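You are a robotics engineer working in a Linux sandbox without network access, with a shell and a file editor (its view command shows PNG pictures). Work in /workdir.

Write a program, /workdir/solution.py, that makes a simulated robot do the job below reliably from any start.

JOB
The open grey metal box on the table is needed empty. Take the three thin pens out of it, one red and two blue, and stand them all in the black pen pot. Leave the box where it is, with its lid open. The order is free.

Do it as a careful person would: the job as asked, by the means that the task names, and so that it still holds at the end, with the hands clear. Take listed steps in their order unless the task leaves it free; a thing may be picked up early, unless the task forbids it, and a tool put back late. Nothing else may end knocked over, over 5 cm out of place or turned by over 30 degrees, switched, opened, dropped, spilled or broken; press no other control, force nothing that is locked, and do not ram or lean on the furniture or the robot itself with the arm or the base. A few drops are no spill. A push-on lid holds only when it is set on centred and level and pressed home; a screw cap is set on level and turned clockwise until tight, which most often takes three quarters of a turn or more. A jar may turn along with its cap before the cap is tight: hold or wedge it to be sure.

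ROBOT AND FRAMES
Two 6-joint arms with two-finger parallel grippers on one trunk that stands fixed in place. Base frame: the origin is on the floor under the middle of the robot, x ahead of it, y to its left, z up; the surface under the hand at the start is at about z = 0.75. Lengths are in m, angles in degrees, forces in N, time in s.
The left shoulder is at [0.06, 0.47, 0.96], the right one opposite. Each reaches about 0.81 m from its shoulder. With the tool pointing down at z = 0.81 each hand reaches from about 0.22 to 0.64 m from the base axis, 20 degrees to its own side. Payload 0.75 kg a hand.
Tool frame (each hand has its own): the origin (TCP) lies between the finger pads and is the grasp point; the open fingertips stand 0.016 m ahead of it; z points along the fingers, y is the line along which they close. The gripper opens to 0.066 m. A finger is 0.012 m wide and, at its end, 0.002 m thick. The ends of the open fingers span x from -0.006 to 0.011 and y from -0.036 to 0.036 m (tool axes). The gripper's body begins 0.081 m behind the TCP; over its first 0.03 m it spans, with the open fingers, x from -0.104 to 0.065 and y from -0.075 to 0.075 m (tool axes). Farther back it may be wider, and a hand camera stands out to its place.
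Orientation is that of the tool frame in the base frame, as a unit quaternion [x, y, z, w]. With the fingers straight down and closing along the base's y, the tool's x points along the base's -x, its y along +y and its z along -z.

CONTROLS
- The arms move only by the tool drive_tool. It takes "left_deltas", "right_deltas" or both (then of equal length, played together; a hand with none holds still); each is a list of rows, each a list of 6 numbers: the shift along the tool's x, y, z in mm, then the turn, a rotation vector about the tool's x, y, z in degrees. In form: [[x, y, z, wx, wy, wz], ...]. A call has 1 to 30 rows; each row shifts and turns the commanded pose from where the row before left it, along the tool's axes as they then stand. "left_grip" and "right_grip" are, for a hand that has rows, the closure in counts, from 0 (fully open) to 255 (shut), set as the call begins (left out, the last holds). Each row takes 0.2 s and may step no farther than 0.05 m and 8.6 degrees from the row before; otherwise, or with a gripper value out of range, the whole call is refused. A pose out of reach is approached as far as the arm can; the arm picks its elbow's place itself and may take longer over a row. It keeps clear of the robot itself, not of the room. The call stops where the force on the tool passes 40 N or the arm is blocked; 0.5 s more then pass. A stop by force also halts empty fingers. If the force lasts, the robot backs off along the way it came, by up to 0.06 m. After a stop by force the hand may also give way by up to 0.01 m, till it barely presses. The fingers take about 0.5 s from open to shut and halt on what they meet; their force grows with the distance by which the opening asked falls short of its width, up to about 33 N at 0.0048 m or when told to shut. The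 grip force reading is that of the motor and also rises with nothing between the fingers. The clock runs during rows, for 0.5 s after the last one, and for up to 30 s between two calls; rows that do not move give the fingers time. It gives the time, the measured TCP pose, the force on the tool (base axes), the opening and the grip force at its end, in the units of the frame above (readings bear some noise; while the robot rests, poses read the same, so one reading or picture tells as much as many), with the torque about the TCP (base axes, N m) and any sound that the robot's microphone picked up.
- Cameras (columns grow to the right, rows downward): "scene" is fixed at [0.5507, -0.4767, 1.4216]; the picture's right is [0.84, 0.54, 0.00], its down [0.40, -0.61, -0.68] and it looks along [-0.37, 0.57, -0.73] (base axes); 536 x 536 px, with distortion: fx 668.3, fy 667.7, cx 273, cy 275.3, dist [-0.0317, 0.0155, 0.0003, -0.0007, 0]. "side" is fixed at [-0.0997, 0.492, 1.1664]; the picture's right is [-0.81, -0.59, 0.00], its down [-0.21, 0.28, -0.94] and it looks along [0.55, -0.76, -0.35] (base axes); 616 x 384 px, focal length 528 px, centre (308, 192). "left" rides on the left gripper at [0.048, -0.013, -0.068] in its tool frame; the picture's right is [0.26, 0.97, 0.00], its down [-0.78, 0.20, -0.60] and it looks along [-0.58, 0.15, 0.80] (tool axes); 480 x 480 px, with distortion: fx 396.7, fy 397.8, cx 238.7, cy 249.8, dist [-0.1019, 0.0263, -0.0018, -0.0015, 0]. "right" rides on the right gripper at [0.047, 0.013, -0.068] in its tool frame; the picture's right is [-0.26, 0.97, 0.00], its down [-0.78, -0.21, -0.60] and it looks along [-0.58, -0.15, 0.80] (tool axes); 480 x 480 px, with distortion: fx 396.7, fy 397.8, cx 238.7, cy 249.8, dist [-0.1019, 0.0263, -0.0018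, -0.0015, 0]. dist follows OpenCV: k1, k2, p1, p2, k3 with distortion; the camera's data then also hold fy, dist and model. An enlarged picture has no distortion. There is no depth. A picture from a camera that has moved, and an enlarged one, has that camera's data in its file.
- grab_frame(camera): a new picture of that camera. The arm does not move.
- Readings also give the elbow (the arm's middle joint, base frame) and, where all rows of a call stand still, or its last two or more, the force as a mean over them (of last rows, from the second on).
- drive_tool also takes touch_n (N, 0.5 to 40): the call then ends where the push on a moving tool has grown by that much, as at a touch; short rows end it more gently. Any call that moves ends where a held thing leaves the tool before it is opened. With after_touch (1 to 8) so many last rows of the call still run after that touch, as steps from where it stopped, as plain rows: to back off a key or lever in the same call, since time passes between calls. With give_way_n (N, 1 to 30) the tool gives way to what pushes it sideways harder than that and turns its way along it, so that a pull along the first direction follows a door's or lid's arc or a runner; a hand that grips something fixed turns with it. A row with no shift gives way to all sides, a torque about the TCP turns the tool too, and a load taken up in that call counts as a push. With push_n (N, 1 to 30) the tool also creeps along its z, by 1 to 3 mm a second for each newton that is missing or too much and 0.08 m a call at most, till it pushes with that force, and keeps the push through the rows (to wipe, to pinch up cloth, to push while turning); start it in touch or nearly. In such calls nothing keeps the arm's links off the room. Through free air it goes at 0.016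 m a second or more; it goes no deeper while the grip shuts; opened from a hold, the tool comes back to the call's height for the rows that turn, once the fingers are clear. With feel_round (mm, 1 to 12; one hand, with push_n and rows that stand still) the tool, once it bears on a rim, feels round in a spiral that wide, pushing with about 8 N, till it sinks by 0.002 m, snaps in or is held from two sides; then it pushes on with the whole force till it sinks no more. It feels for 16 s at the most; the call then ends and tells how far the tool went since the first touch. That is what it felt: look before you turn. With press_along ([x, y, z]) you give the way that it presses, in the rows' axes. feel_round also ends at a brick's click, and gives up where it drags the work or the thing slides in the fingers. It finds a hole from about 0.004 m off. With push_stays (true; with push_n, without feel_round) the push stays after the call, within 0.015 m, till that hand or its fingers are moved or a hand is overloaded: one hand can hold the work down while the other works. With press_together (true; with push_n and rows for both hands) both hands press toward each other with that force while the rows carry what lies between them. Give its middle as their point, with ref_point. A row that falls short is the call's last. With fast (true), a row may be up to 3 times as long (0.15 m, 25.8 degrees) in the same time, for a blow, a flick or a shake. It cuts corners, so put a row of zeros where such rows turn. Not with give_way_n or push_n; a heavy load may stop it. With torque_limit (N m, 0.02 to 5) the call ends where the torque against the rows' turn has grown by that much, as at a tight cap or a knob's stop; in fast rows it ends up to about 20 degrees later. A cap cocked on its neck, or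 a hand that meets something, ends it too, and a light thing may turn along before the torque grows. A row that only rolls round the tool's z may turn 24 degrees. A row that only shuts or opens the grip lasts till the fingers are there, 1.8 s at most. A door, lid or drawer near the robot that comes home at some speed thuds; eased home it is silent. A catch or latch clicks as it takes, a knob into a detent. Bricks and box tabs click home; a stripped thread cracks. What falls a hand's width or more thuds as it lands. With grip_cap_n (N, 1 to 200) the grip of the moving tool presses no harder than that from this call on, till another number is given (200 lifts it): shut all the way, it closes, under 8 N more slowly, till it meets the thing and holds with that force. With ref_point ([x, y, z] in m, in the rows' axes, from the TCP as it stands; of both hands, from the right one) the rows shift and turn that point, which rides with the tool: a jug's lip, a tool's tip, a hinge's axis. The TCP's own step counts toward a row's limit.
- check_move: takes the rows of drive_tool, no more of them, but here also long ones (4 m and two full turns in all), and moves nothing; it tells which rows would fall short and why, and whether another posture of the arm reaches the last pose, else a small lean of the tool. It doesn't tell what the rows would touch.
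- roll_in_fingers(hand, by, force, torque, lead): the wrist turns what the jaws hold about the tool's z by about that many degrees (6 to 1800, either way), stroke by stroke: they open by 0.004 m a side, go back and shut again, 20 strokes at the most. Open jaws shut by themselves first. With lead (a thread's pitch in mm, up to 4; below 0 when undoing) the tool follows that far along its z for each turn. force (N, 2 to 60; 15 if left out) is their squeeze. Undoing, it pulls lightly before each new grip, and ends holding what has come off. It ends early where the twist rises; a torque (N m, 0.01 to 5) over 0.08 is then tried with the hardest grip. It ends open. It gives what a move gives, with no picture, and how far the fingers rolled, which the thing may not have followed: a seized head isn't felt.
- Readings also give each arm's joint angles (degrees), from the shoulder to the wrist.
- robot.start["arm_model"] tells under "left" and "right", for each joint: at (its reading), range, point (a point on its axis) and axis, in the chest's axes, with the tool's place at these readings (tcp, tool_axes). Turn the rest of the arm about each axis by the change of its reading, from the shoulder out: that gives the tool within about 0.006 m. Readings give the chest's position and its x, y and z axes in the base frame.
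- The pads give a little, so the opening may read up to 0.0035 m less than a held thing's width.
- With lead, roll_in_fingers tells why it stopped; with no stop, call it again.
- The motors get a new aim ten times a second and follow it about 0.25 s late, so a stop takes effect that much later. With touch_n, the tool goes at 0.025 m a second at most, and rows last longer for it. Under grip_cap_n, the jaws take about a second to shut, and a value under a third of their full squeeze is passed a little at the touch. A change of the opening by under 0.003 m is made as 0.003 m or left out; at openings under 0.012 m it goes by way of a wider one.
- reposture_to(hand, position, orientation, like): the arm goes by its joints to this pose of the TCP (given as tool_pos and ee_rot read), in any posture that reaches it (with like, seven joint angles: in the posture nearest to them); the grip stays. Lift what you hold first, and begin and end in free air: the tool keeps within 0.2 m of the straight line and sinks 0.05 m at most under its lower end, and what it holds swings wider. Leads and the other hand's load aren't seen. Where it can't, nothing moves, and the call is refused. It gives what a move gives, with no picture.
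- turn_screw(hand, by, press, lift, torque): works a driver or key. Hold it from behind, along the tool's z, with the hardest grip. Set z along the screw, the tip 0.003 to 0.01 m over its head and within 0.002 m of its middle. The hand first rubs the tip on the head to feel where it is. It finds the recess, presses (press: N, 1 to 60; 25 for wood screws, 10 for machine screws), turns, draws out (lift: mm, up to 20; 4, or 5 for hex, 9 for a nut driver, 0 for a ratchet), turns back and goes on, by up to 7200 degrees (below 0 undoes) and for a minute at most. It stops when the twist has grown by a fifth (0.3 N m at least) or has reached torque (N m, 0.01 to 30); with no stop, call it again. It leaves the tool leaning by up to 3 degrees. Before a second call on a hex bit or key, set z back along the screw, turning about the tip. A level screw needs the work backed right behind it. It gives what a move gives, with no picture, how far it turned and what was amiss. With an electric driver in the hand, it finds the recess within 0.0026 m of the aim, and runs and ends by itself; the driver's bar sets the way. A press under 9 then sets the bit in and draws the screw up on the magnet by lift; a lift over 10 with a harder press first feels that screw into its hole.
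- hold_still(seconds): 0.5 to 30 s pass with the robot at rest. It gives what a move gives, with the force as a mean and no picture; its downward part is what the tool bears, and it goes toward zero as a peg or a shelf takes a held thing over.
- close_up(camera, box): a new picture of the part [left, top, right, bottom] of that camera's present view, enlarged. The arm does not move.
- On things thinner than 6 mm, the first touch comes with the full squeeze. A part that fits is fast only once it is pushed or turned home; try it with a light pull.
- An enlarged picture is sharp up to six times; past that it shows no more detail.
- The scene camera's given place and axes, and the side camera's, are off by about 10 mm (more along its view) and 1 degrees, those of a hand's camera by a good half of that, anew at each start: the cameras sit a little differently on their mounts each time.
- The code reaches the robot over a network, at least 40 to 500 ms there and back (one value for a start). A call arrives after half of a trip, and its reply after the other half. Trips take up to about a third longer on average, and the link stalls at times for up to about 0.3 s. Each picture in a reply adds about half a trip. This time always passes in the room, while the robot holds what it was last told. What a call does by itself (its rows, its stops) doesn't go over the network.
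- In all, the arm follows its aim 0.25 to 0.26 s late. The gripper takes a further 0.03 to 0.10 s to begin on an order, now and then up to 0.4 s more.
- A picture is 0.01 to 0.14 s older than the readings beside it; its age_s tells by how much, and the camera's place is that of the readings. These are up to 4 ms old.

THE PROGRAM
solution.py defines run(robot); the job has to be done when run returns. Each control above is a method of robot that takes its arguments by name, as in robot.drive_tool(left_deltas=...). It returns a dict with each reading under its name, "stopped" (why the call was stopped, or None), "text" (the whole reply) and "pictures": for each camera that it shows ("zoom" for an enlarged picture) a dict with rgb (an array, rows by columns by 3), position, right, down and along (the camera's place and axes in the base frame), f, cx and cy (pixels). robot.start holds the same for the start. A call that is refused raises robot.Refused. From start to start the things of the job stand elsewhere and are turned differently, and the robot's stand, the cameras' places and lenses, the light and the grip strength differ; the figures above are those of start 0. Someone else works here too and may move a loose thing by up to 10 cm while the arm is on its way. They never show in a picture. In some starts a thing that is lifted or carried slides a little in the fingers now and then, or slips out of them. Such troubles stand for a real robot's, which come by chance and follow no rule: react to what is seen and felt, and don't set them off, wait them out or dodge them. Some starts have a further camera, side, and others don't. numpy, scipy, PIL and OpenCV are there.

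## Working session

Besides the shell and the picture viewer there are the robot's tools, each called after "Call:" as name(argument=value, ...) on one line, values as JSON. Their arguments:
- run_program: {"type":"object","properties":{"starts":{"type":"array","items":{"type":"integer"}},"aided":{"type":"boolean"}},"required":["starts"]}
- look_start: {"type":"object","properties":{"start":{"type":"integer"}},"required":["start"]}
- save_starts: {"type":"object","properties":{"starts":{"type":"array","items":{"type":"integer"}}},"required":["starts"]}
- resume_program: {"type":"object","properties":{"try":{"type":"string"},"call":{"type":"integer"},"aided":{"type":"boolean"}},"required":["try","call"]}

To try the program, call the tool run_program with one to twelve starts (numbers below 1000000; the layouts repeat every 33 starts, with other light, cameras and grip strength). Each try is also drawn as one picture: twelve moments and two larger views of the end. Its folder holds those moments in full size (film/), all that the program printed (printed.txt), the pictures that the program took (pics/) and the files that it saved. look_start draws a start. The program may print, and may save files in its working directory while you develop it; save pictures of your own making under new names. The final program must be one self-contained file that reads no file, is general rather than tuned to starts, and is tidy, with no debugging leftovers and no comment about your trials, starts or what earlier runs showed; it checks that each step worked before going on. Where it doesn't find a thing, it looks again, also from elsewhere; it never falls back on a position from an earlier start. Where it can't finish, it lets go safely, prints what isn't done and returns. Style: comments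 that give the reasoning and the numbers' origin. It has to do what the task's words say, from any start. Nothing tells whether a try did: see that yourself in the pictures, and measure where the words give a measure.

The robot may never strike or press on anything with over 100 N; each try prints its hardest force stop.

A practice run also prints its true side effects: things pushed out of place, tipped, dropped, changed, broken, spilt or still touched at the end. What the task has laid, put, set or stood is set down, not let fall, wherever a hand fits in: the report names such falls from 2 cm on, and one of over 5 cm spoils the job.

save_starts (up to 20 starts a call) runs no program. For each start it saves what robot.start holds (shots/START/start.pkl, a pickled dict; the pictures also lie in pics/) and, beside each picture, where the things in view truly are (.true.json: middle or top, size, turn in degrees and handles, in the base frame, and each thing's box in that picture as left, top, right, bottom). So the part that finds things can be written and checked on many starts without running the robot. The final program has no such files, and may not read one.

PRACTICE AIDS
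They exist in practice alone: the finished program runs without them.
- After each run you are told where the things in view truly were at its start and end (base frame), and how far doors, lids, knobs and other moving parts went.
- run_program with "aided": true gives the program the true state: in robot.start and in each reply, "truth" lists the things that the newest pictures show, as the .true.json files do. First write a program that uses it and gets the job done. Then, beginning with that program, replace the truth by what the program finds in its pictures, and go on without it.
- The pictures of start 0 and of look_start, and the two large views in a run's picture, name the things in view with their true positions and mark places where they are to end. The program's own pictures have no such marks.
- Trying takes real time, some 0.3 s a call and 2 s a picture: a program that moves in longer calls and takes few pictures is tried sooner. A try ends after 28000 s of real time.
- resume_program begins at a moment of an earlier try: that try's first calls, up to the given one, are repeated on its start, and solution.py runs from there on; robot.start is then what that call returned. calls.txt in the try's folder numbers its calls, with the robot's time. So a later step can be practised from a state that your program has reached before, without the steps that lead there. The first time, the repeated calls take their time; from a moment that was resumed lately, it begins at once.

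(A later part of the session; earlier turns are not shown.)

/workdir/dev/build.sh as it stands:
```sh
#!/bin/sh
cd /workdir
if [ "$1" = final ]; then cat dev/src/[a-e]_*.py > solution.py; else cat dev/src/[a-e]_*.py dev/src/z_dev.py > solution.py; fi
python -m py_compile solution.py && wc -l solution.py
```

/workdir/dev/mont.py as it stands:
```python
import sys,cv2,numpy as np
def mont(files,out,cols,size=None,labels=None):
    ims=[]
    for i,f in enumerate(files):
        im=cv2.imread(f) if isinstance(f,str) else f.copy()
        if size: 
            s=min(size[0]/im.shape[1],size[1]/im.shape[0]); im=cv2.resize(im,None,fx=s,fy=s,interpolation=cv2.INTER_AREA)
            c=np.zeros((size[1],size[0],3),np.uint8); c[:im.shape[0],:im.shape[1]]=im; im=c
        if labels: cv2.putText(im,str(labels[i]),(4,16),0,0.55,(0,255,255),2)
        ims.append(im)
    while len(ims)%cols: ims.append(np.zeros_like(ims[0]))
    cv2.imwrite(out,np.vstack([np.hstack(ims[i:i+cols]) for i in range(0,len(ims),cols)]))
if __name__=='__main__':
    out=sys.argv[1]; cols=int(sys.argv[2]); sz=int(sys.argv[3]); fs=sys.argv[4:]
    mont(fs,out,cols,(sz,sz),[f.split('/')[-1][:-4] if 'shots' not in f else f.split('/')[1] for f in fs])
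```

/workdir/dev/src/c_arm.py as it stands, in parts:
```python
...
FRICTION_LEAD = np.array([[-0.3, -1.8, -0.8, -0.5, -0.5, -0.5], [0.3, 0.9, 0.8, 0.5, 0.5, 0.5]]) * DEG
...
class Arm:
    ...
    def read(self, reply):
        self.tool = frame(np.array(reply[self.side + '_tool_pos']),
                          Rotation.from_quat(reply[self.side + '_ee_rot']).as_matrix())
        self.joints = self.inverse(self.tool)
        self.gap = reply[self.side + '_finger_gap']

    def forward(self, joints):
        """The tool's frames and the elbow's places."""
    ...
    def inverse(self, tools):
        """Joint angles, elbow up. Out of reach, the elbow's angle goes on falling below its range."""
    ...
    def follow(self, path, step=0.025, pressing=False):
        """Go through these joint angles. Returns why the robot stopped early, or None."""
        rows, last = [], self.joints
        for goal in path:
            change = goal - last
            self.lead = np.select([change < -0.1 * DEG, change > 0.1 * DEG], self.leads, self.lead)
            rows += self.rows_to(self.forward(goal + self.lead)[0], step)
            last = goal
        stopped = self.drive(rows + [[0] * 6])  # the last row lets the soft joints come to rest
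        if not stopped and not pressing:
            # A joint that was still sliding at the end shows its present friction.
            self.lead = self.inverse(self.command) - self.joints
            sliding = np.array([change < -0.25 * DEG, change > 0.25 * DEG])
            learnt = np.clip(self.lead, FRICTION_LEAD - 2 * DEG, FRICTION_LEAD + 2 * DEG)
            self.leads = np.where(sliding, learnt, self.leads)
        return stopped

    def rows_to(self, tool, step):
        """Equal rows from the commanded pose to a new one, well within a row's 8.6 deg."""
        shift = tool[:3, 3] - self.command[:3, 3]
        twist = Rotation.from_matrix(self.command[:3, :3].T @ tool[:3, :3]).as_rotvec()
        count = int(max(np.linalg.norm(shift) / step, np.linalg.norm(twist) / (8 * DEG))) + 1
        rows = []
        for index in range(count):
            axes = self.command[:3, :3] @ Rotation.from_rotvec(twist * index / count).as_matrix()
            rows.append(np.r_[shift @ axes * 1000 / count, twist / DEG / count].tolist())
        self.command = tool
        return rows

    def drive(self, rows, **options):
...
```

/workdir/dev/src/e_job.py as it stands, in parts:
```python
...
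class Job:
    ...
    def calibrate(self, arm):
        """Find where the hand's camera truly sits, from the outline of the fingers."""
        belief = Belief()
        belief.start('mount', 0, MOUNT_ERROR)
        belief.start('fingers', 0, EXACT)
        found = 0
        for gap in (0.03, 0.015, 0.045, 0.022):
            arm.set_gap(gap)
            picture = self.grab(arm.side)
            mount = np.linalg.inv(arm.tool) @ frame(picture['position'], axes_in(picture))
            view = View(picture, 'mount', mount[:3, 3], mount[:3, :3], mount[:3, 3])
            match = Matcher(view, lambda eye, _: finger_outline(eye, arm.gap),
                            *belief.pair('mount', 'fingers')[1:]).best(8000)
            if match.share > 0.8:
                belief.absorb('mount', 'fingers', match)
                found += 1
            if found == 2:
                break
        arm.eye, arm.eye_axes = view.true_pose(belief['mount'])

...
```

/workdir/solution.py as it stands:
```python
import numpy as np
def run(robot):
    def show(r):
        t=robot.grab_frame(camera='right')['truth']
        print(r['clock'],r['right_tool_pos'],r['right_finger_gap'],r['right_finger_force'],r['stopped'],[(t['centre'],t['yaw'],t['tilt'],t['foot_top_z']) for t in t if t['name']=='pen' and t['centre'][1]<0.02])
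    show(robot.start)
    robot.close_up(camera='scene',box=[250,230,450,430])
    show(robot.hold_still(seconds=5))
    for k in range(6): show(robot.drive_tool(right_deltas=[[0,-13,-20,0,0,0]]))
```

```bash
cd /workdir && ls runs runs/008_start0 && cat runs/008_start0/say.txt | cut -c1-260 && cat dev/vt.py && cat dev/fake.py && cat dev/lay.py
```

```text
runs:
003_start0
004_start11
005_start6
006_start6
007_start25
007_start28
007_start37
007_start4
008_start0
009_start0
010_start0

runs/008_start0:
calls.txt
film
film.png
log.pkl
pics
printed.txt
say.txt
solution.py
v002.jpg
v004.jpg
v006.jpg
v008.jpg
v010.jpg
v013.jpg
v016.jpg
v018.jpg
   gap@1 left 0.03 -> 0.03
   truth [('pen', [0.4, 0.0, 0.759], 0.0, 0), ('pen', [0.4, 0.05, 0.759], 0.0, 0), ('pen', [0.4, 0.1, 0.759], 0.0, 0), ('pot', [0.377, -0.154, 0.799], -100.0, 0), ('box', [0.402, 0.05, 0.776], -90.0, 0)]
   fit@2 mount dark step sc 21.9 sh 0.92 chi 1.7 cam [ 8.   0.5 -4.8 -0.4  0.   0.2] obj [-0. -0.  0.  0.  0. -0.]
   gap@3 left 0.015 -> 0.015
   truth [('pen', [0.4, 0.0, 0.759], 0.0, 0), ('pen', [0.4, 0.05, 0.759], 0.0, 0), ('pen', [0.4, 0.1, 0.759], 0.0, 0), ('pot', [0.377, -0.154, 0.799], -100.0, 0), ('box', [0.402, 0.05, 0.776], -90.0, 0)]
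   fit@4 mount dark step sc 17.3 sh 0.78 chi 1.4 cam [ 7.9  0.6 -5.2 -0.4  0.1  0.3] obj [-0. -0.  0.  0. -0. -0.]
   gap@5 left 0.045 -> 0.045
   truth [('pen', [0.4, 0.0, 0.759], 0.0, 0), ('pen', [0.4, 0.05, 0.759], 0.0, 0), ('pen', [0.4, 0.1, 0.759], 0.0, 0), ('pot', [0.377, -0.154, 0.799], -100.0, 0), ('box', [0.402, 0.05, 0.776], -90.0, 0)]
   fit@6 mount dark step sc 24.9 sh 0.98 chi 1.4 cam [ 8.1  0.3 -5.4 -0.5  0.   0.2] obj [-0. -0.  0.  0. -0. -0.]
   gap@7 right 0.03 -> 0.03
   truth [('pen', [0.4, 0.0, 0.759], 0.0, 0), ('pen', [0.4, 0.05, 0.759], 0.0, 0), ('pen', [0.4, 0.1, 0.759], 0.0, 0), ('pot', [0.377, -0.154, 0.799], -100.0, 0), ('box', [0.402, 0.05, 0.776], -90.0, 0)]
   fit@8 mount dark step sc 20.8 sh 0.85 chi 0.5 cam [ 0.6  1.9  0.8  0.1 -0.  -0. ] obj [-0. -0. -0. -0.  0.  0.]
   gap@9 right 0.015 -> 0.015
   truth [('pen', [0.4, 0.0, 0.759], 0.0, 0), ('pen', [0.4, 0.05, 0.759], 0.0, 0), ('pen', [0.4, 0.1, 0.759], 0.0, 0), ('pot', [0.377, -0.154, 0.799], -100.0, 0), ('box', [0.402, 0.05, 0.776], -90.0, 0)]
   fit@10 mount dark step sc 20.7 sh 0.85 chi 0.4 cam [ 0.6  2.1  0.7  0.2 -0.  -0. ] obj [-0. -0. -0. -0.  0. -0.]
[10 t=0] survey 
   go@11 left n13 p [ 296.2  414.2 1065. ] err [-3.8  3.   3.7] dq [ 1.2 -1.   0.2 -0.9  0.6  1.5] q [-13 -22 111  -1  91 -12] lead [-0.9 -0.8  0.6  0.9 -0.1 -1. ] F [11.4, -4.0, 4.9] gap 0.045
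   go@12 right n15 p [ 298.5 -447.7 1079.5] err [-1.5 -1.1  1. ] dq [-1.  -0.9  0.6  1.  -0.6 -1.1] q [  5 -23 109   1  93   4] lead [ 0.7 -0.9  0.2 -1.   0.1  0.6] F [11.8, 2.4, 7.2] gap 0.015
   truth [('pen', [0.4, 0.0, 0.759], 0.0, 0), ('pen', [0.4, 0.05, 0.759], 0.0, 0), ('pen', [0.4, 0.1, 0.759], 0.0, 0), ('pot', [0.377, -0.154, 0.799], -100.0, 0)]
   fit@13 scene light line sc 23.5 sh 0.65 chi 4.1 cam [ -1.3  -4.7 -17.6   0.8  -0.9   0.3] obj [398.5  31.6 750.1  -0.    0.    1.9]
   fit@13 scene light line sc 30.7 sh 0.64 chi 1.7 cam [-0.9 -0.8 11.  -0.8 -0.   0.1] obj [383.3  30.7 750.    0.    0.    1.1]
   fit@13 scene light line sc 32.4 sh 0.67 chi 2.2 cam [-0.9  2.9  2.5 -0.3  0.1 -0. ] obj [383.8  37.5 750.    0.    0.    0.9]
   fit@13 scene light line sc 20.5 sh 0.65 chi 4.9 cam [-0.9  6.7  9.5 -0.7 -0.1 -0.1] obj [385.9  40.  750.    0.    0.    0.9]
   fit@13 scene light line sc 14.0 sh 0.54 chi 4.1 cam [  2.8  -3.6 -17.1  -1.4   0.7  -0.2] obj [390.9  -9.1 750.1  -0.   -0.    0. ]
   fit@13 scene light line sc 30.1 sh 0.65 chi 2.4 cam [ 2.8 -0.9  9.2 -0.7 -0.  -0.3] obj [390.3  33.3 750.    0.   -0.    0.7]
   fit@13 scene light line sc 28.7 sh 0.65 chi 3.0 cam [ 2.8  2.9  7.4 -0.6  0.  -0.4] obj [391.4  37.6 750.    0.   -0.    0.6]
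   fit@13 scene dark step sc 24.3 sh 0.84 chi 1.8 cam [-1.2  3.2 -4.4  0.1  0.3 -0. ] obj [ 363.7 -164.4  750.1   -0.     0.    -0. ]
   fit@13 scene dark step sc 19.9 sh 0.83 chi 3.4 cam [-1.3  6.9 -4.5  0.1  0.3 -0.1] obj [ 364.3 -160.2  750.1   -0.     0.    -0. ]
   fit@13 none -6.3 0.14
   fit@13 none -10.8 0.07
   fit@13 scene dark step sc 21.8 sh 0.85 chi 3.0 cam [ 2.4  3.2 -4.5  0.1  0.3 -0.2] obj [ 368.6 -163.7  750.1   -0.     0.    -0. ]
   fit@13 scene dark step sc 17.6 sh 0.85 chi 4.2 cam [ 2.3  6.8 -4.7  0.1  0.3 -0.4] obj [ 369.2 -159.4  750.1   -0.    -0.     0. ]
   fit@13 none 0.8 0.45
   fit@13 scene red step sc 17.7 sh 0.83 chi 0.3 cam [-1.   3.4 -4.6  0.1  0.3 -0.1] obj [383.4  41.9 759.1   0.    0.   -0. ]
   fit@13 scene red step sc 5.7 sh 0.50 chi 0.3 cam [-0.6  3.5 -4.4  0.1  0.3 -0.1] obj [341.2  42.6 759.    0.    0.  179.7]
   fit@13 scene dark step sc 5.9 sh 0.51 chi 0.4 cam [-0.7  3.7 -4.6  0.1  0.3 -0.2] obj [342.7  -7.7 759.    0.    0.  180.2]
   fit@13 scene dark step sc 17.4 sh 0.82 chi 0.4 cam [-0.9  3.4 -4.8  0.1  0.3 -0.1] obj [384.7  -8.  759.1   0.    0.    0.1]
   fit@13 scene dark step sc 5.4 sh 0.49 chi 0.5 cam [-0.7  3.5 -4.8  0.1  0.3 -0.2] obj [341.6  92.3 759.    0.    0.  179.8]
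   fit@13 scene dark step sc 17.0 sh 0.81 chi 0.4 cam [-0.9  3.3 -5.   0.1  0.3 -0.2] obj [383.8  91.8 759.1   0.    0.   -0.2]
   plan_pick left pen 0 False [ 14.  -43.5  -0.4] cost 0.38
   plan_pick right pen 0 False [  7.3 -48.7   6. ] cost 0.39
   plan_pick left pen 1 False [ 17.2 -39.7  -0.5] cost 0.52
   plan_pick right pen 1 False [ 10.9 -45.3  -1.4] cost 0.10
   plan_pick left pen 2 False [ 17.9 -41.   -1.5] cost 0.57
   plan_pick right pen 2 False [  9.1 -43.5  14.2] cost 1.48
[13 t=0] pick right pen 1 blue [385.4  -7.9 759.1   0.    0.    0. ] [ 10.9 -45.3  -1.4]
   gap@14 right 0.028 -> 0.028
   go@15 right n19 p [319.9  -2.8 900.7] err [3.  1.8 0.5] dq [-0.   0.4 -0.8 -0.6  0.1  0.2] q [ 65  37  66 -11  74  68] lead [ 0.3  0.5  0.   0.1 -0.6  0.3] F [-8.1, -19.7, 0.2] gap 0.028
   truth [('pen', [0.4, 0.0, 0.759], 0.0, 0), ('pen', [0.4, 0.05, 0.759], 0.0, 0), ('pen', [0.4, 0.1, 0.759], 0.0, 0), ('box', [0.402, 0.05, 0.776], -90.0, 0), ('pot', [0.377, -0.154, 0.799], -100.0, 0)]
   fit@16 right light line sc 11.3 sh 0.64 chi 1.9 cam [-4.8 -6.4  6.2 -0.9  0.4 -2. ] obj [389.1  44.9 749.8   0.   -0.    0.6]
   fit@16 right dark step sc 9.7 sh 0.97 chi 2.2 cam [-4.8 -7.2  4.8 -1.   0.  -1.9] obj [389.1  -2.4 758.4   0.    0.1  -0.3]
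   go@17 right n6 p [331.3  12.1 826.9] err [-7.5  5.3  0.8] dq [ 0.9 -0.2  0.1  0.1 -0.4  1.2] q [ 64  45  66 -11  64  67] lead [-0.2  0.6 -0.1  0.4 -0.3 -0.6] F [-5.9, -11.6, 3.8] gap 0.028
   truth [('pen', [0.4, 0.0, 0.759], 0.0, 0), ('pen', [0.4, 0.05, 0.759], 0.0, 0), ('pen', [0.4, 0.1, 0.759], 0.0, 0), ('box', [0.402, 0.05, 0.776], -90.0, 0), ('pot', [0.377, -0.154, 0.799], -100.0, 0)]
   fit@18 right light line sc 7.3 sh 0.77 chi 2.7 cam [-5.5 -7.4  1.2 -1.4 -1.  -1.2] obj [389.9  45.4 750.1   0.   -0.    0.5]
   fit@18 right dark step sc 20.3 sh 0.99 chi 2.3 cam [-5.3 -6.   0.7 -1.6 -1.1 -1.6] obj [390.   -2.9 759.    0.    0.1  -0.1]
   go@19 right n3 p [349.1   4.9 792. ] err [1.1 1.  2.4] dq [-0.1 -0.2 -0.   0.3 -0.2 -0.3] q [62 48 66 -9 60 64] lead [-0.1  0.8  0.3  0.2 -0.1 -0.3] F [0.7, 2.7, 4.8] gap 0.028
   go@20 right n2 p [351.6   2.7 772. ] err [ 0.2 -0.7  3.1] dq [ 0.  -0.3  0.  -0.2  0.4 -0.3] q [ 61  51  66 -10  59  65] lead [-0.1  0.8 -0.1 -0.5 -0.1  0.3] F [-10.5, -17.8, 9.9] gap 0.0276
   gap@21 right 0 -> 0.0108
   go@22 right n6 p [349.4  -1.1 838.4] err [ -2.   -4.5 -13.5] dq [-0.   1.1  0.5 -0.1 -0.   0.1] q [61 45 64 -9 68 63] lead [-0.  -2.  -0.7  0.3  0.5 -0.4] F [0.2, 0.1, -8.3] gap 0.0108
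[22 t=42] stand 
   plan_stand [-85.2   0.    2.    2.  -18. ] cost 0.05
   STOPPED stopped in row 5 (right hand): the held thing left the tool; the commanded pose is now the measured one
   go@23 right n30 p [335.9 -54.4 939.1] err [  4.2 380.7 -58.8] dq [ 89.   17.2 -49.3 -66.5 -30.4  23.9] q [60 28 74 -9 75 60] lead [0. 0. 0. 0. 0. 0.] F [2.6, 3.8, 2.0] gap 0.0
[23] TROUBLE the right arm was stopped: stopped in row 5 (right hand): the held thing left the tool; the commanded pose is now the measured one
Traceback (most recent call last):
  File "solution.py", line 1217, in run
    try: _run(_Spy(robot))
         ~~~~^^^^^^^^^^^^^
  File "solution.py", line 1151, in run
    Job(robot).do()
    ~~~~~~~~~~~~~^^
  File "solution.py", line 1147, in do
    self.next_pen()
    ~~~~~~~~~~~~~^^
  File "solution.py", line 1137, in next_pen
    self.stand(arm, colour, hold)
    ~~~~~~~~~~^^^^^^^^^^^^^^^^^^^
  File "solution.py", line 1180, in g
    say(f'[{len(_log) - 1} t={_ctx["clock"]:.0f}] {name}', text(s, *a, **k)); return f(s, *a, **k)
                                                                                     ~^^^^^^^^^^^^
  File "solution.py", line 1090, in stand
    self.travel(arm, planner.stand_tools(arm, hold, stand)[0], hold)
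    ~~~~~~~~~~~^^^^^^^^^^^^^^^^^^^^^^^^^^^^^^^^^^^^^^^^^^^^^^^^^^^^^
  File "solution.py", line 1030, in travel
    self.move(arm, self.planner.plan_route(arm, arm.inverse(tool), hold), step=0.045)
    ~~~~~~~~~^^^^^^^^^^^^^^^^^^^^^^^^^^^^^^^^^^^^^^^^^^^^^^^^^^^^^^^^^^^^^^^^^^^^^^^^
  File "solution.py", line 1026, in move
    raise Trouble(f'the {arm.side} arm was stopped: {stopped}')
<run_path>.Trouble: the right arm was stopped: stopped in row 5 (right hand): the held thing left the tool; the commanded pose is now the measured one

import sys,pickle,json,glob,time
sys.path.insert(0,'dev')
exec(open('dev/src/a_head.py').read()+open('dev/src/b_vision.py').read())
from mont import mont
np.set_printoptions(precision=1,suppress=True,linewidth=200)
MOUNT=np.r_[.006,.004,.007,[.5*DEG]*3];FIXED=np.r_[[.009]*3,[1*DEG]*3];HAND=np.r_[[.007]*3,[3.5*DEG]*3]
def camaxes(p): return Rotation.from_matrix(np.c_[p['right'],p['down'],p['along']]).as_matrix()
def local_eye(view,mean): return to_local(mean[6:],view.true_pose(mean[:6])[0])
def calib(pic,p,R,gap):
    eye=R.T@(np.array(pic['position'])-p);v=View(pic,'m',eye,R.T@camaxes(pic),eye)
    m=Matcher(v,lambda e,_:finger_outline(e,gap),np.zeros(12),np.diag(np.r_[MOUNT,[1e-5]*6]**2)).best(8000)
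    return v.true_pose(m.mean[:6]),m,v
def handview(pic,side,p,R,gap,mt):
    v=View(pic,side,p+R@mt[0],R@mt[1],p)
    for sg in(1,-1):
        a,da,b,db=finger_edges(gap,sg);P=np.array([a,b,a+.07*da,b+.075*db,a+.07*da*[1,.2,1]])
        v.cover(v.pixels(np.zeros(12),p+P@R.T))
    return v
def fixedview(pic,name): e=np.array(pic['position']);return View(pic,name,e,camaxes(pic),e)
def draw(v,o,state,im=None,hidden=None):
    if im is None:
        im=np.clip(v.rgb[...,::-1]*1.5,0,255).astype(np.uint8).copy();im[v.open==0]//=2
    P=o.points
    if hidden: P=P[~hidden(to_world(state[6:],P),v.true_pose(state[:6])[0])]
    for u in v.pixels(state,P):
        if np.abs(u).max()<2000:cv2.circle(im,tuple(int(x) for x in np.round(u*8)),8,(0,255,0),-1,cv2.LINE_AA,3)
    return im
def hider(box):
    def hidden(P,eye):
        t=np.arange(.008,.25,.003)[:,None];Q=P[:,None]+unit(eye-P)[:,None]*t
        return ((box_distance(to_local(box,Q))<.0005)&(t.T<np.linalg.norm(eye-P,axis=1)[:,None])).any(1)
    return hidden
def start(s):
    d=pickle.load(open(f'shots/{s}/start.pkl','rb'));T=[]
    for f in glob.glob(f'shots/{s}/pics/*.true.json'): T+=json.load(open(f))['things']
    b=[t for t in T if t['name']=='cash box'][0]['centre'];p=[t for t in T if t['name']=='pen pot' and 'centre' in t][0]['centre']
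    return d,np.array([b[0]-.002,b[1],TABLE,0,0,0]),np.array([p[0],p[1],TABLE,0,0,0])
def tool(d,h): return np.array(d[h+'_tool_pos']),Rotation.from_quat(d[h+'_ee_rot']).as_matrix()
def logviews(path,tag='box'):
    log=pickle.load(open(path,'rb'));st=log[0]['r'];T=st['truth']
    b=[t for t in T if t['name']=='cash box'][0]['centre'];p=[t for t in T if t['name']=='pen pot' and 'centre' in t][0]['centre']
    b=np.array([b[0]-.002,b[1],TABLE,0,0,0]);p=np.array([p[0],p[1],TABLE,0,0,0]);mt={}
    for h in('left','right'):
        g=[l for l in log if l['kind']=='pic' and l['tag']=='gap' and l['side']==h and .02<l['gap']<.05]
        mt[h]=calib(g[0]['pic'],g[0]['p'],g[0]['R'],g[0]['gap'])[0] if g else calib(st['pictures'][h],*tool(st,h),.066)[0]
    return b,p,[(l,mt[l['side']]) for l in log if l['kind']=='pic' and l['cam']==l['side'] and tag in(None,l['tag'])]
def join(eye,parts):
    O=Outline(eye)
    for o,off in parts:
        O.points=np.r_[O.points,o.points+off];O.along=np.r_[O.along,o.along];O.kinds=np.r_[O.kinds,o.kinds]
    return O
def pens3(eye,_=None):
    O=join(eye,[(pen_outline(eye-[0,y,.009],c),np.array([0,y,.009])) for y,c in((-.05,'blue'),(0,'red'),(.05,'blue'))])
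    return O.without(behind_box(O.points,eye))
U=np.r_[[1e3]*3,[57.3]*3]
# dry run: perfect arm, start pictures only (checks for exceptions up to the first look)
import sys,pickle,os,numpy as np
os.makedirs('/tmp/dry',exist_ok=True);src=open('/workdir/solution.py').read();d=pickle.load(open(f'/workdir/shots/{sys.argv[1]}/start.pkl','rb'));os.chdir('/tmp/dry')
exec(src)
class R:
    Refused=RuntimeError
    def __init__(s): s.start=d;s.r={k:v for k,v in d.items()}
    def drive_tool(s,**k):
        for h in('left','right'):
            for row in k.get(h+'_deltas',[]):
                assert np.linalg.norm(row[:3])<50 and np.linalg.norm(row[3:])<8.6
                Q=Rotation.from_quat(s.r[h+'_ee_rot']);s.r[h+'_tool_pos']=list(s.r[h+'_tool_pos']+Q.apply(row[:3])/1e3);s.r[h+'_ee_rot']=list((Q*Rotation.from_rotvec(row[3:],degrees=True)).as_quat())
        return dict(s.r,stopped=None,text='')
    def grab_frame(s,camera): return dict(s.r,stopped=None,text='')
run(R())
import json,glob,pickle,numpy as np
for s in range(40):
    d=pickle.load(open(f'shots/{s}/start.pkl','rb'))
    T=[]
    for f in glob.glob(f'shots/{s}/pics/*.true.json'): T+=json.load(open(f))['things']
    b=[t for t in T if t['name']=='cash box'][0]['centre'];p=[t for t in T if t['name']=='pen pot' and 'centre' in t]
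    o={t['name']:t.get('centre') for t in T if not any(k in t['name'] for k in('pen','cash','drawer'))}
    print(s,b[:2],p[0]['centre'][:2] if p else None,'side' in d['pictures'],np.round(d['pictures']['scene']['position'],2),d['pictures']['scene']['rgb'].shape[:2],round(d['pictures']['scene']['f']),o)
```

View /workdir/start0/pics/000_scene.png

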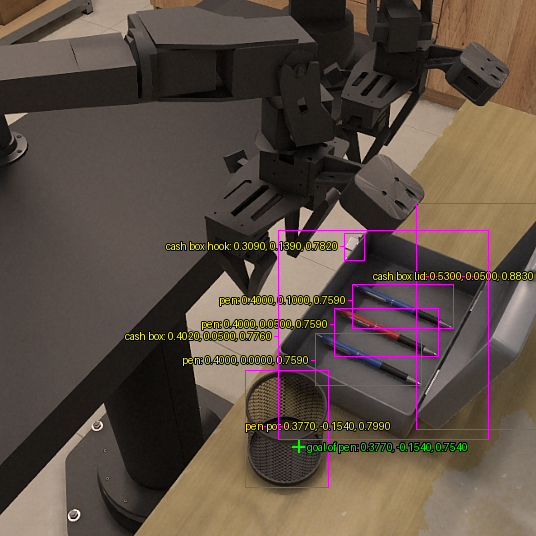

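```bash
cd /workdir && python - <<'E'
import re
p='dev/src/c_arm.py';s=open(p).read()
old=s[s.index("        rows, last = [], self.joints\n"):s.index("    def rows_to")]
new='''        rows, last, run = [], self.joints, np.zeros(6)
        for goal in path:
            change = goal - last
            run = np.where(run * change < 0, 0, run) + change  # since the joint last turned round
            self.lead = np.select([run < -0.15 * DEG, run > 0.15 * DEG], self.leads, self.lead)
            rows += self.rows_to(self.forward(goal + self.lead)[0], step)
            last = goal
        stopped = self.drive(rows + [[0] * 6])  # the last row lets the soft joints come to rest
        if not stopped and not pressing:
            # A joint that was still sliding at the end shows its present friction.
            self.lead = self.inverse(self.command) - self.joints
            sliding = np.array([run < -1.5 * DEG, run > 1.5 * DEG])
            self.leads = np.where(sliding, FRICTION_LEAD * np.clip(self.lead / FRICTION_LEAD, 0, 3), self.leads)
        return stopped

'''
s=s.replace(old,new);open(p,'w').write(s)
p='dev/src/e_job.py';s=open(p).read()
s=s.replace("for gap in (0.03, 0.015, 0.045, 0.022):","for gap in (0.03, 0.045, 0.022, 0.038):")
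open(p,'w').write(s)
E
dev/build.sh
```

```text
1222 solution.py
```

Call:
run_program(starts=[1,2,3,4], aided=true)

```text
start 1: the program ran to its end; ended at 49 s after 23 calls; force stops 0; side effects: blue pen is still touched; picture: runs/011_start1/film.png
truly, at the start (base frame, m): pen middle [0.45, 0.02, 0.759], turned 0.0 degrees; pen pot top [0.475, -0.155, 0.754], turned -8.0 degrees; pen middle [0.45, 0.07, 0.759], turned 0.0 degrees; pen middle [0.45, 0.12, 0.759], turned 0.0 degrees; cash box hook middle [0.359, 0.159, 0.782], turned to 70.0 degrees (shut 0.0, open 70.0); pen pot middle [0.475, -0.155, 0.799], turned -8.0 degrees; cash box lid middle [0.58, 0.07, 0.883], turned to 105.0 degrees (shut 0.0, open 105.0); cash box middle [0.452, 0.07, 0.776], turned -90.0 degrees
truly, at the end (base frame, m): pen middle [0.374, -0.401, 0.953], turned 44.0 degrees; pen pot top [0.475, -0.155, 0.754], turned -8.0 degrees; pen middle [0.45, 0.07, 0.759], turned 0.0 degrees; pen middle [0.45, 0.12, 0.759], turned 0.0 degrees; pen pot middle [0.475, -0.155, 0.799], turned -8.0 degrees; long flat parcel middle [0.686, -0.406, 0.814], turned -54.0 degrees; cash box hook middle [0.359, 0.159, 0.782], turned to 70.0 degrees (shut 0.0, open 70.0); square parcel middle [0.648, -0.581, 0.77], turned -95.0 degrees; red basket middle [0.71, -0.46, 0.81], turned -90.0 degrees
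truly, parts that move: cash box hook turns from 0 (shut) to 70 (open) degrees: 70 at the start, 70 to 70 on the way, 70 at the end; cash box lid turns from 0 (shut) to 105 (open) degrees: 105 at the start, 105 to 105 on the way, 105 at the end
{_ctx["clock"]:.0f}] {name}', text(s, *a, **k)); return f(s, *a, **k)
                                                                                     ~^^^^^^^^^^^^
  File "solution.py", line 1093, in stand
    raise Trouble('the pot is not in sight')
<run_path>.Trouble: the pot is not in sight

calls 23 clock 0 real 63 ['23:the pot is not in sight']

start 2: the program ran to its end; ended at 80 s after 40 calls; force stops 0; side effects: none; picture: runs/011_start2/film.png
truly, at the start (base frame, m): pen middle [0.5, 0.178, 0.759], turned 0.0 degrees; pen pot top [0.414, -0.094, 0.754], turned 174.0 degrees; pen middle [0.5, 0.228, 0.759], turned 0.0 degrees; pen middle [0.5, 0.278, 0.759], turned 0.0 degrees; cash box hook middle [0.409, 0.317, 0.782], turned to 70.0 degrees (shut 0.0, open 70.0); cash box lid middle [0.63, 0.228, 0.883], turned to 105.0 degrees (shut 0.0, open 105.0); cash box middle [0.502, 0.228, 0.776], turned -90.0 degrees; pen pot middle [0.414, -0.094, 0.799], turned 174.0 degrees
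truly, at the end (base frame, m): pen middle [0.502, 0.171, 0.758], turned 0.0 degrees; pen pot top [0.414, -0.094, 0.754], turned 174.0 degrees; pen middle [0.392, -0.105, 0.823], turned 19.0 degrees; pen middle [0.501, 0.271, 0.758], turned 0.0 degrees; cash box middle [0.503, 0.225, 0.776], turned -89.0 degrees; cash box hook middle [0.409, 0.313, 0.782], turned to 70.0 degrees (shut 0.0, open 70.0); cash box lid middle [0.632, 0.227, 0.883], turned to 105.0 degrees (shut 0.0, open 105.0); pen pot middle [0.414, -0.094, 0.799], turned 174.0 degrees
truly, parts that move: cash box hook turns from 0 (shut) to 70 (open) degrees: 70 at the start, 70 to 70 on the way, 70 at the end; cash box lid turns from 0 (shut) to 105 (open) degrees: 105 at the start, 105 to 105 on the way, 105 at the end
                                    ~^^^^^^^^^^^^
  File "solution.py", line 1074, in pick
    self.look_at_pen(arm, name)
    ~~~~~~~~~~~~~~~~^^^^^^^^^^^
  File "solution.py", line 1063, in look_at_pen
    raise Trouble('the pen is not where it was')
<run_path>.Trouble: the pen is not where it was

calls 40 clock 0 real 89 ['40:the pen is not where it was']

start 3: the program ran to its end; ended at 176 s after 87 calls; force stops 0; side effects: none; picture: runs/011_start3/film.png
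truly, at the start (base frame, m): pen middle [0.575, 0.1, 0.759], turned 0.0 degrees; pen pot top [0.475, -0.045, 0.754], turned 169.0 degrees; pen middle [0.575, 0.15, 0.759], turned 0.0 degrees; pen middle [0.575, 0.2, 0.759], turned 0.0 degrees; cash box hook middle [0.484, 0.239, 0.782], turned to 70.0 degrees (shut 0.0, open 70.0); cash box middle [0.577, 0.15, 0.776], turned -90.0 degrees; cash box lid middle [0.705, 0.15, 0.883], turned to 105.0 degrees (shut 0.0, open 105.0); pen pot middle [0.475, -0.045, 0.799], turned 169.0 degrees
truly, at the end (base frame, m): pen middle [0.467, -0.043, 0.814], turned -90.0 degrees; pen pot top [0.481, -0.049, 0.754], turned 172.0 degrees; pen middle [0.488, -0.043, 0.813], turned -78.0 degrees; pen middle [0.482, -0.054, 0.812], turned 135.0 degrees; cash box hook middle [0.484, 0.239, 0.782], turned to 70.0 degrees (shut 0.0, open 70.0); cash box middle [0.577, 0.15, 0.776], turned -90.0 degrees; pen pot middle [0.481, -0.049, 0.799], turned 172.0 degrees; cash box lid middle [0.706, 0.15, 0.883], turned to 105.0 degrees (shut 0.0, open 105.0)
truly, parts that move: cash box hook turns from 0 (shut) to 70 (open) degrees: 70 at the start, 70 to 70 on the way, 70 at the end; cash box lid turns from 0 (shut) to 105 (open) degrees: 105 at the start, 105 to 105 on the way, 105 at the end
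calls 87 clock 0 real 190

start 4: the program ran to its end; ended at 51 s after 21 calls; force stops 0; side effects: blue pen is still touched; picture: runs/011_start4/film.png
truly, at the start (base frame, m): pen middle [0.45, -0.043, 0.759], turned 0.0 degrees; pen pot top [0.35, -0.262, 0.754], turned -89.0 degrees; pen middle [0.45, 0.007, 0.759], turned 0.0 degrees; pen middle [0.45, 0.057, 0.759], turned 0.0 degrees; pen pot middle [0.35, -0.262, 0.799], turned -89.0 degrees; cash box hook middle [0.359, 0.096, 0.782], turned to 70.0 degrees (shut 0.0, open 70.0); cash box lid middle [0.58, 0.007, 0.883], turned to 105.0 degrees (shut 0.0, open 105.0); cash box middle [0.452, 0.007, 0.776], turned -90.0 degrees; small flat parcel middle [0.626, -0.345, 0.761], turned -108.0 degrees; long flat parcel middle [0.686, -0.357, 0.814], turned -54.0 degrees; red basket middle [0.71, -0.41, 0.81], turned -90.0 degrees
truly, at the end (base frame, m): pen middle [0.342, -0.449, 0.928], turned -102.0 degrees; pen pot top [0.35, -0.262, 0.754], turned -89.0 degrees; pen middle [0.45, 0.007, 0.759], turned 0.0 degrees; pen middle [0.45, 0.057, 0.759], turned 0.0 degrees; pen pot middle [0.35, -0.262, 0.799], turned -89.0 degrees; small flat parcel middle [0.626, -0.345, 0.761], turned -108.0 degrees; square parcel middle [0.648, -0.531, 0.77], turned -95.0 degrees; long flat parcel middle [0.686, -0.357, 0.814], turned -54.0 degrees; thin stick parcel middle [0.693, -0.472, 0.766], turned -18.0 degrees; red basket middle [0.71, -0.41, 0.81], turned -90.0 degrees; cash box hook middle [0.359, 0.096, 0.782], turned to 70.0 degrees (shut 0.0, open 70.0)
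truly, parts that move: cash box hook turns from 0 (shut) to 70 (open) degrees: 70 at the start, 70 to 70 on the way, 70 at the end; cash box lid turns from 0 (shut) to 105 (open) degrees: 105 at the start, 105 to 105 on the way, 105 at the end
^^^^^^^^^^^^^^^^^^^^^^^^^^^^^^^^^^^^^^^^^^^^^^^^^^^
  File "solution.py", line 1026, in move
    raise Trouble(f'the {arm.side} arm was stopped: {stopped}')
<run_path>.Trouble: the right arm was stopped: stopped in row 28 (right hand): the arm was blocked; the commanded pose is now the measured one

calls 21 clock 51 real 60 ['21:the right arm was stopped: stopped in row 28 (right hand): t']
```

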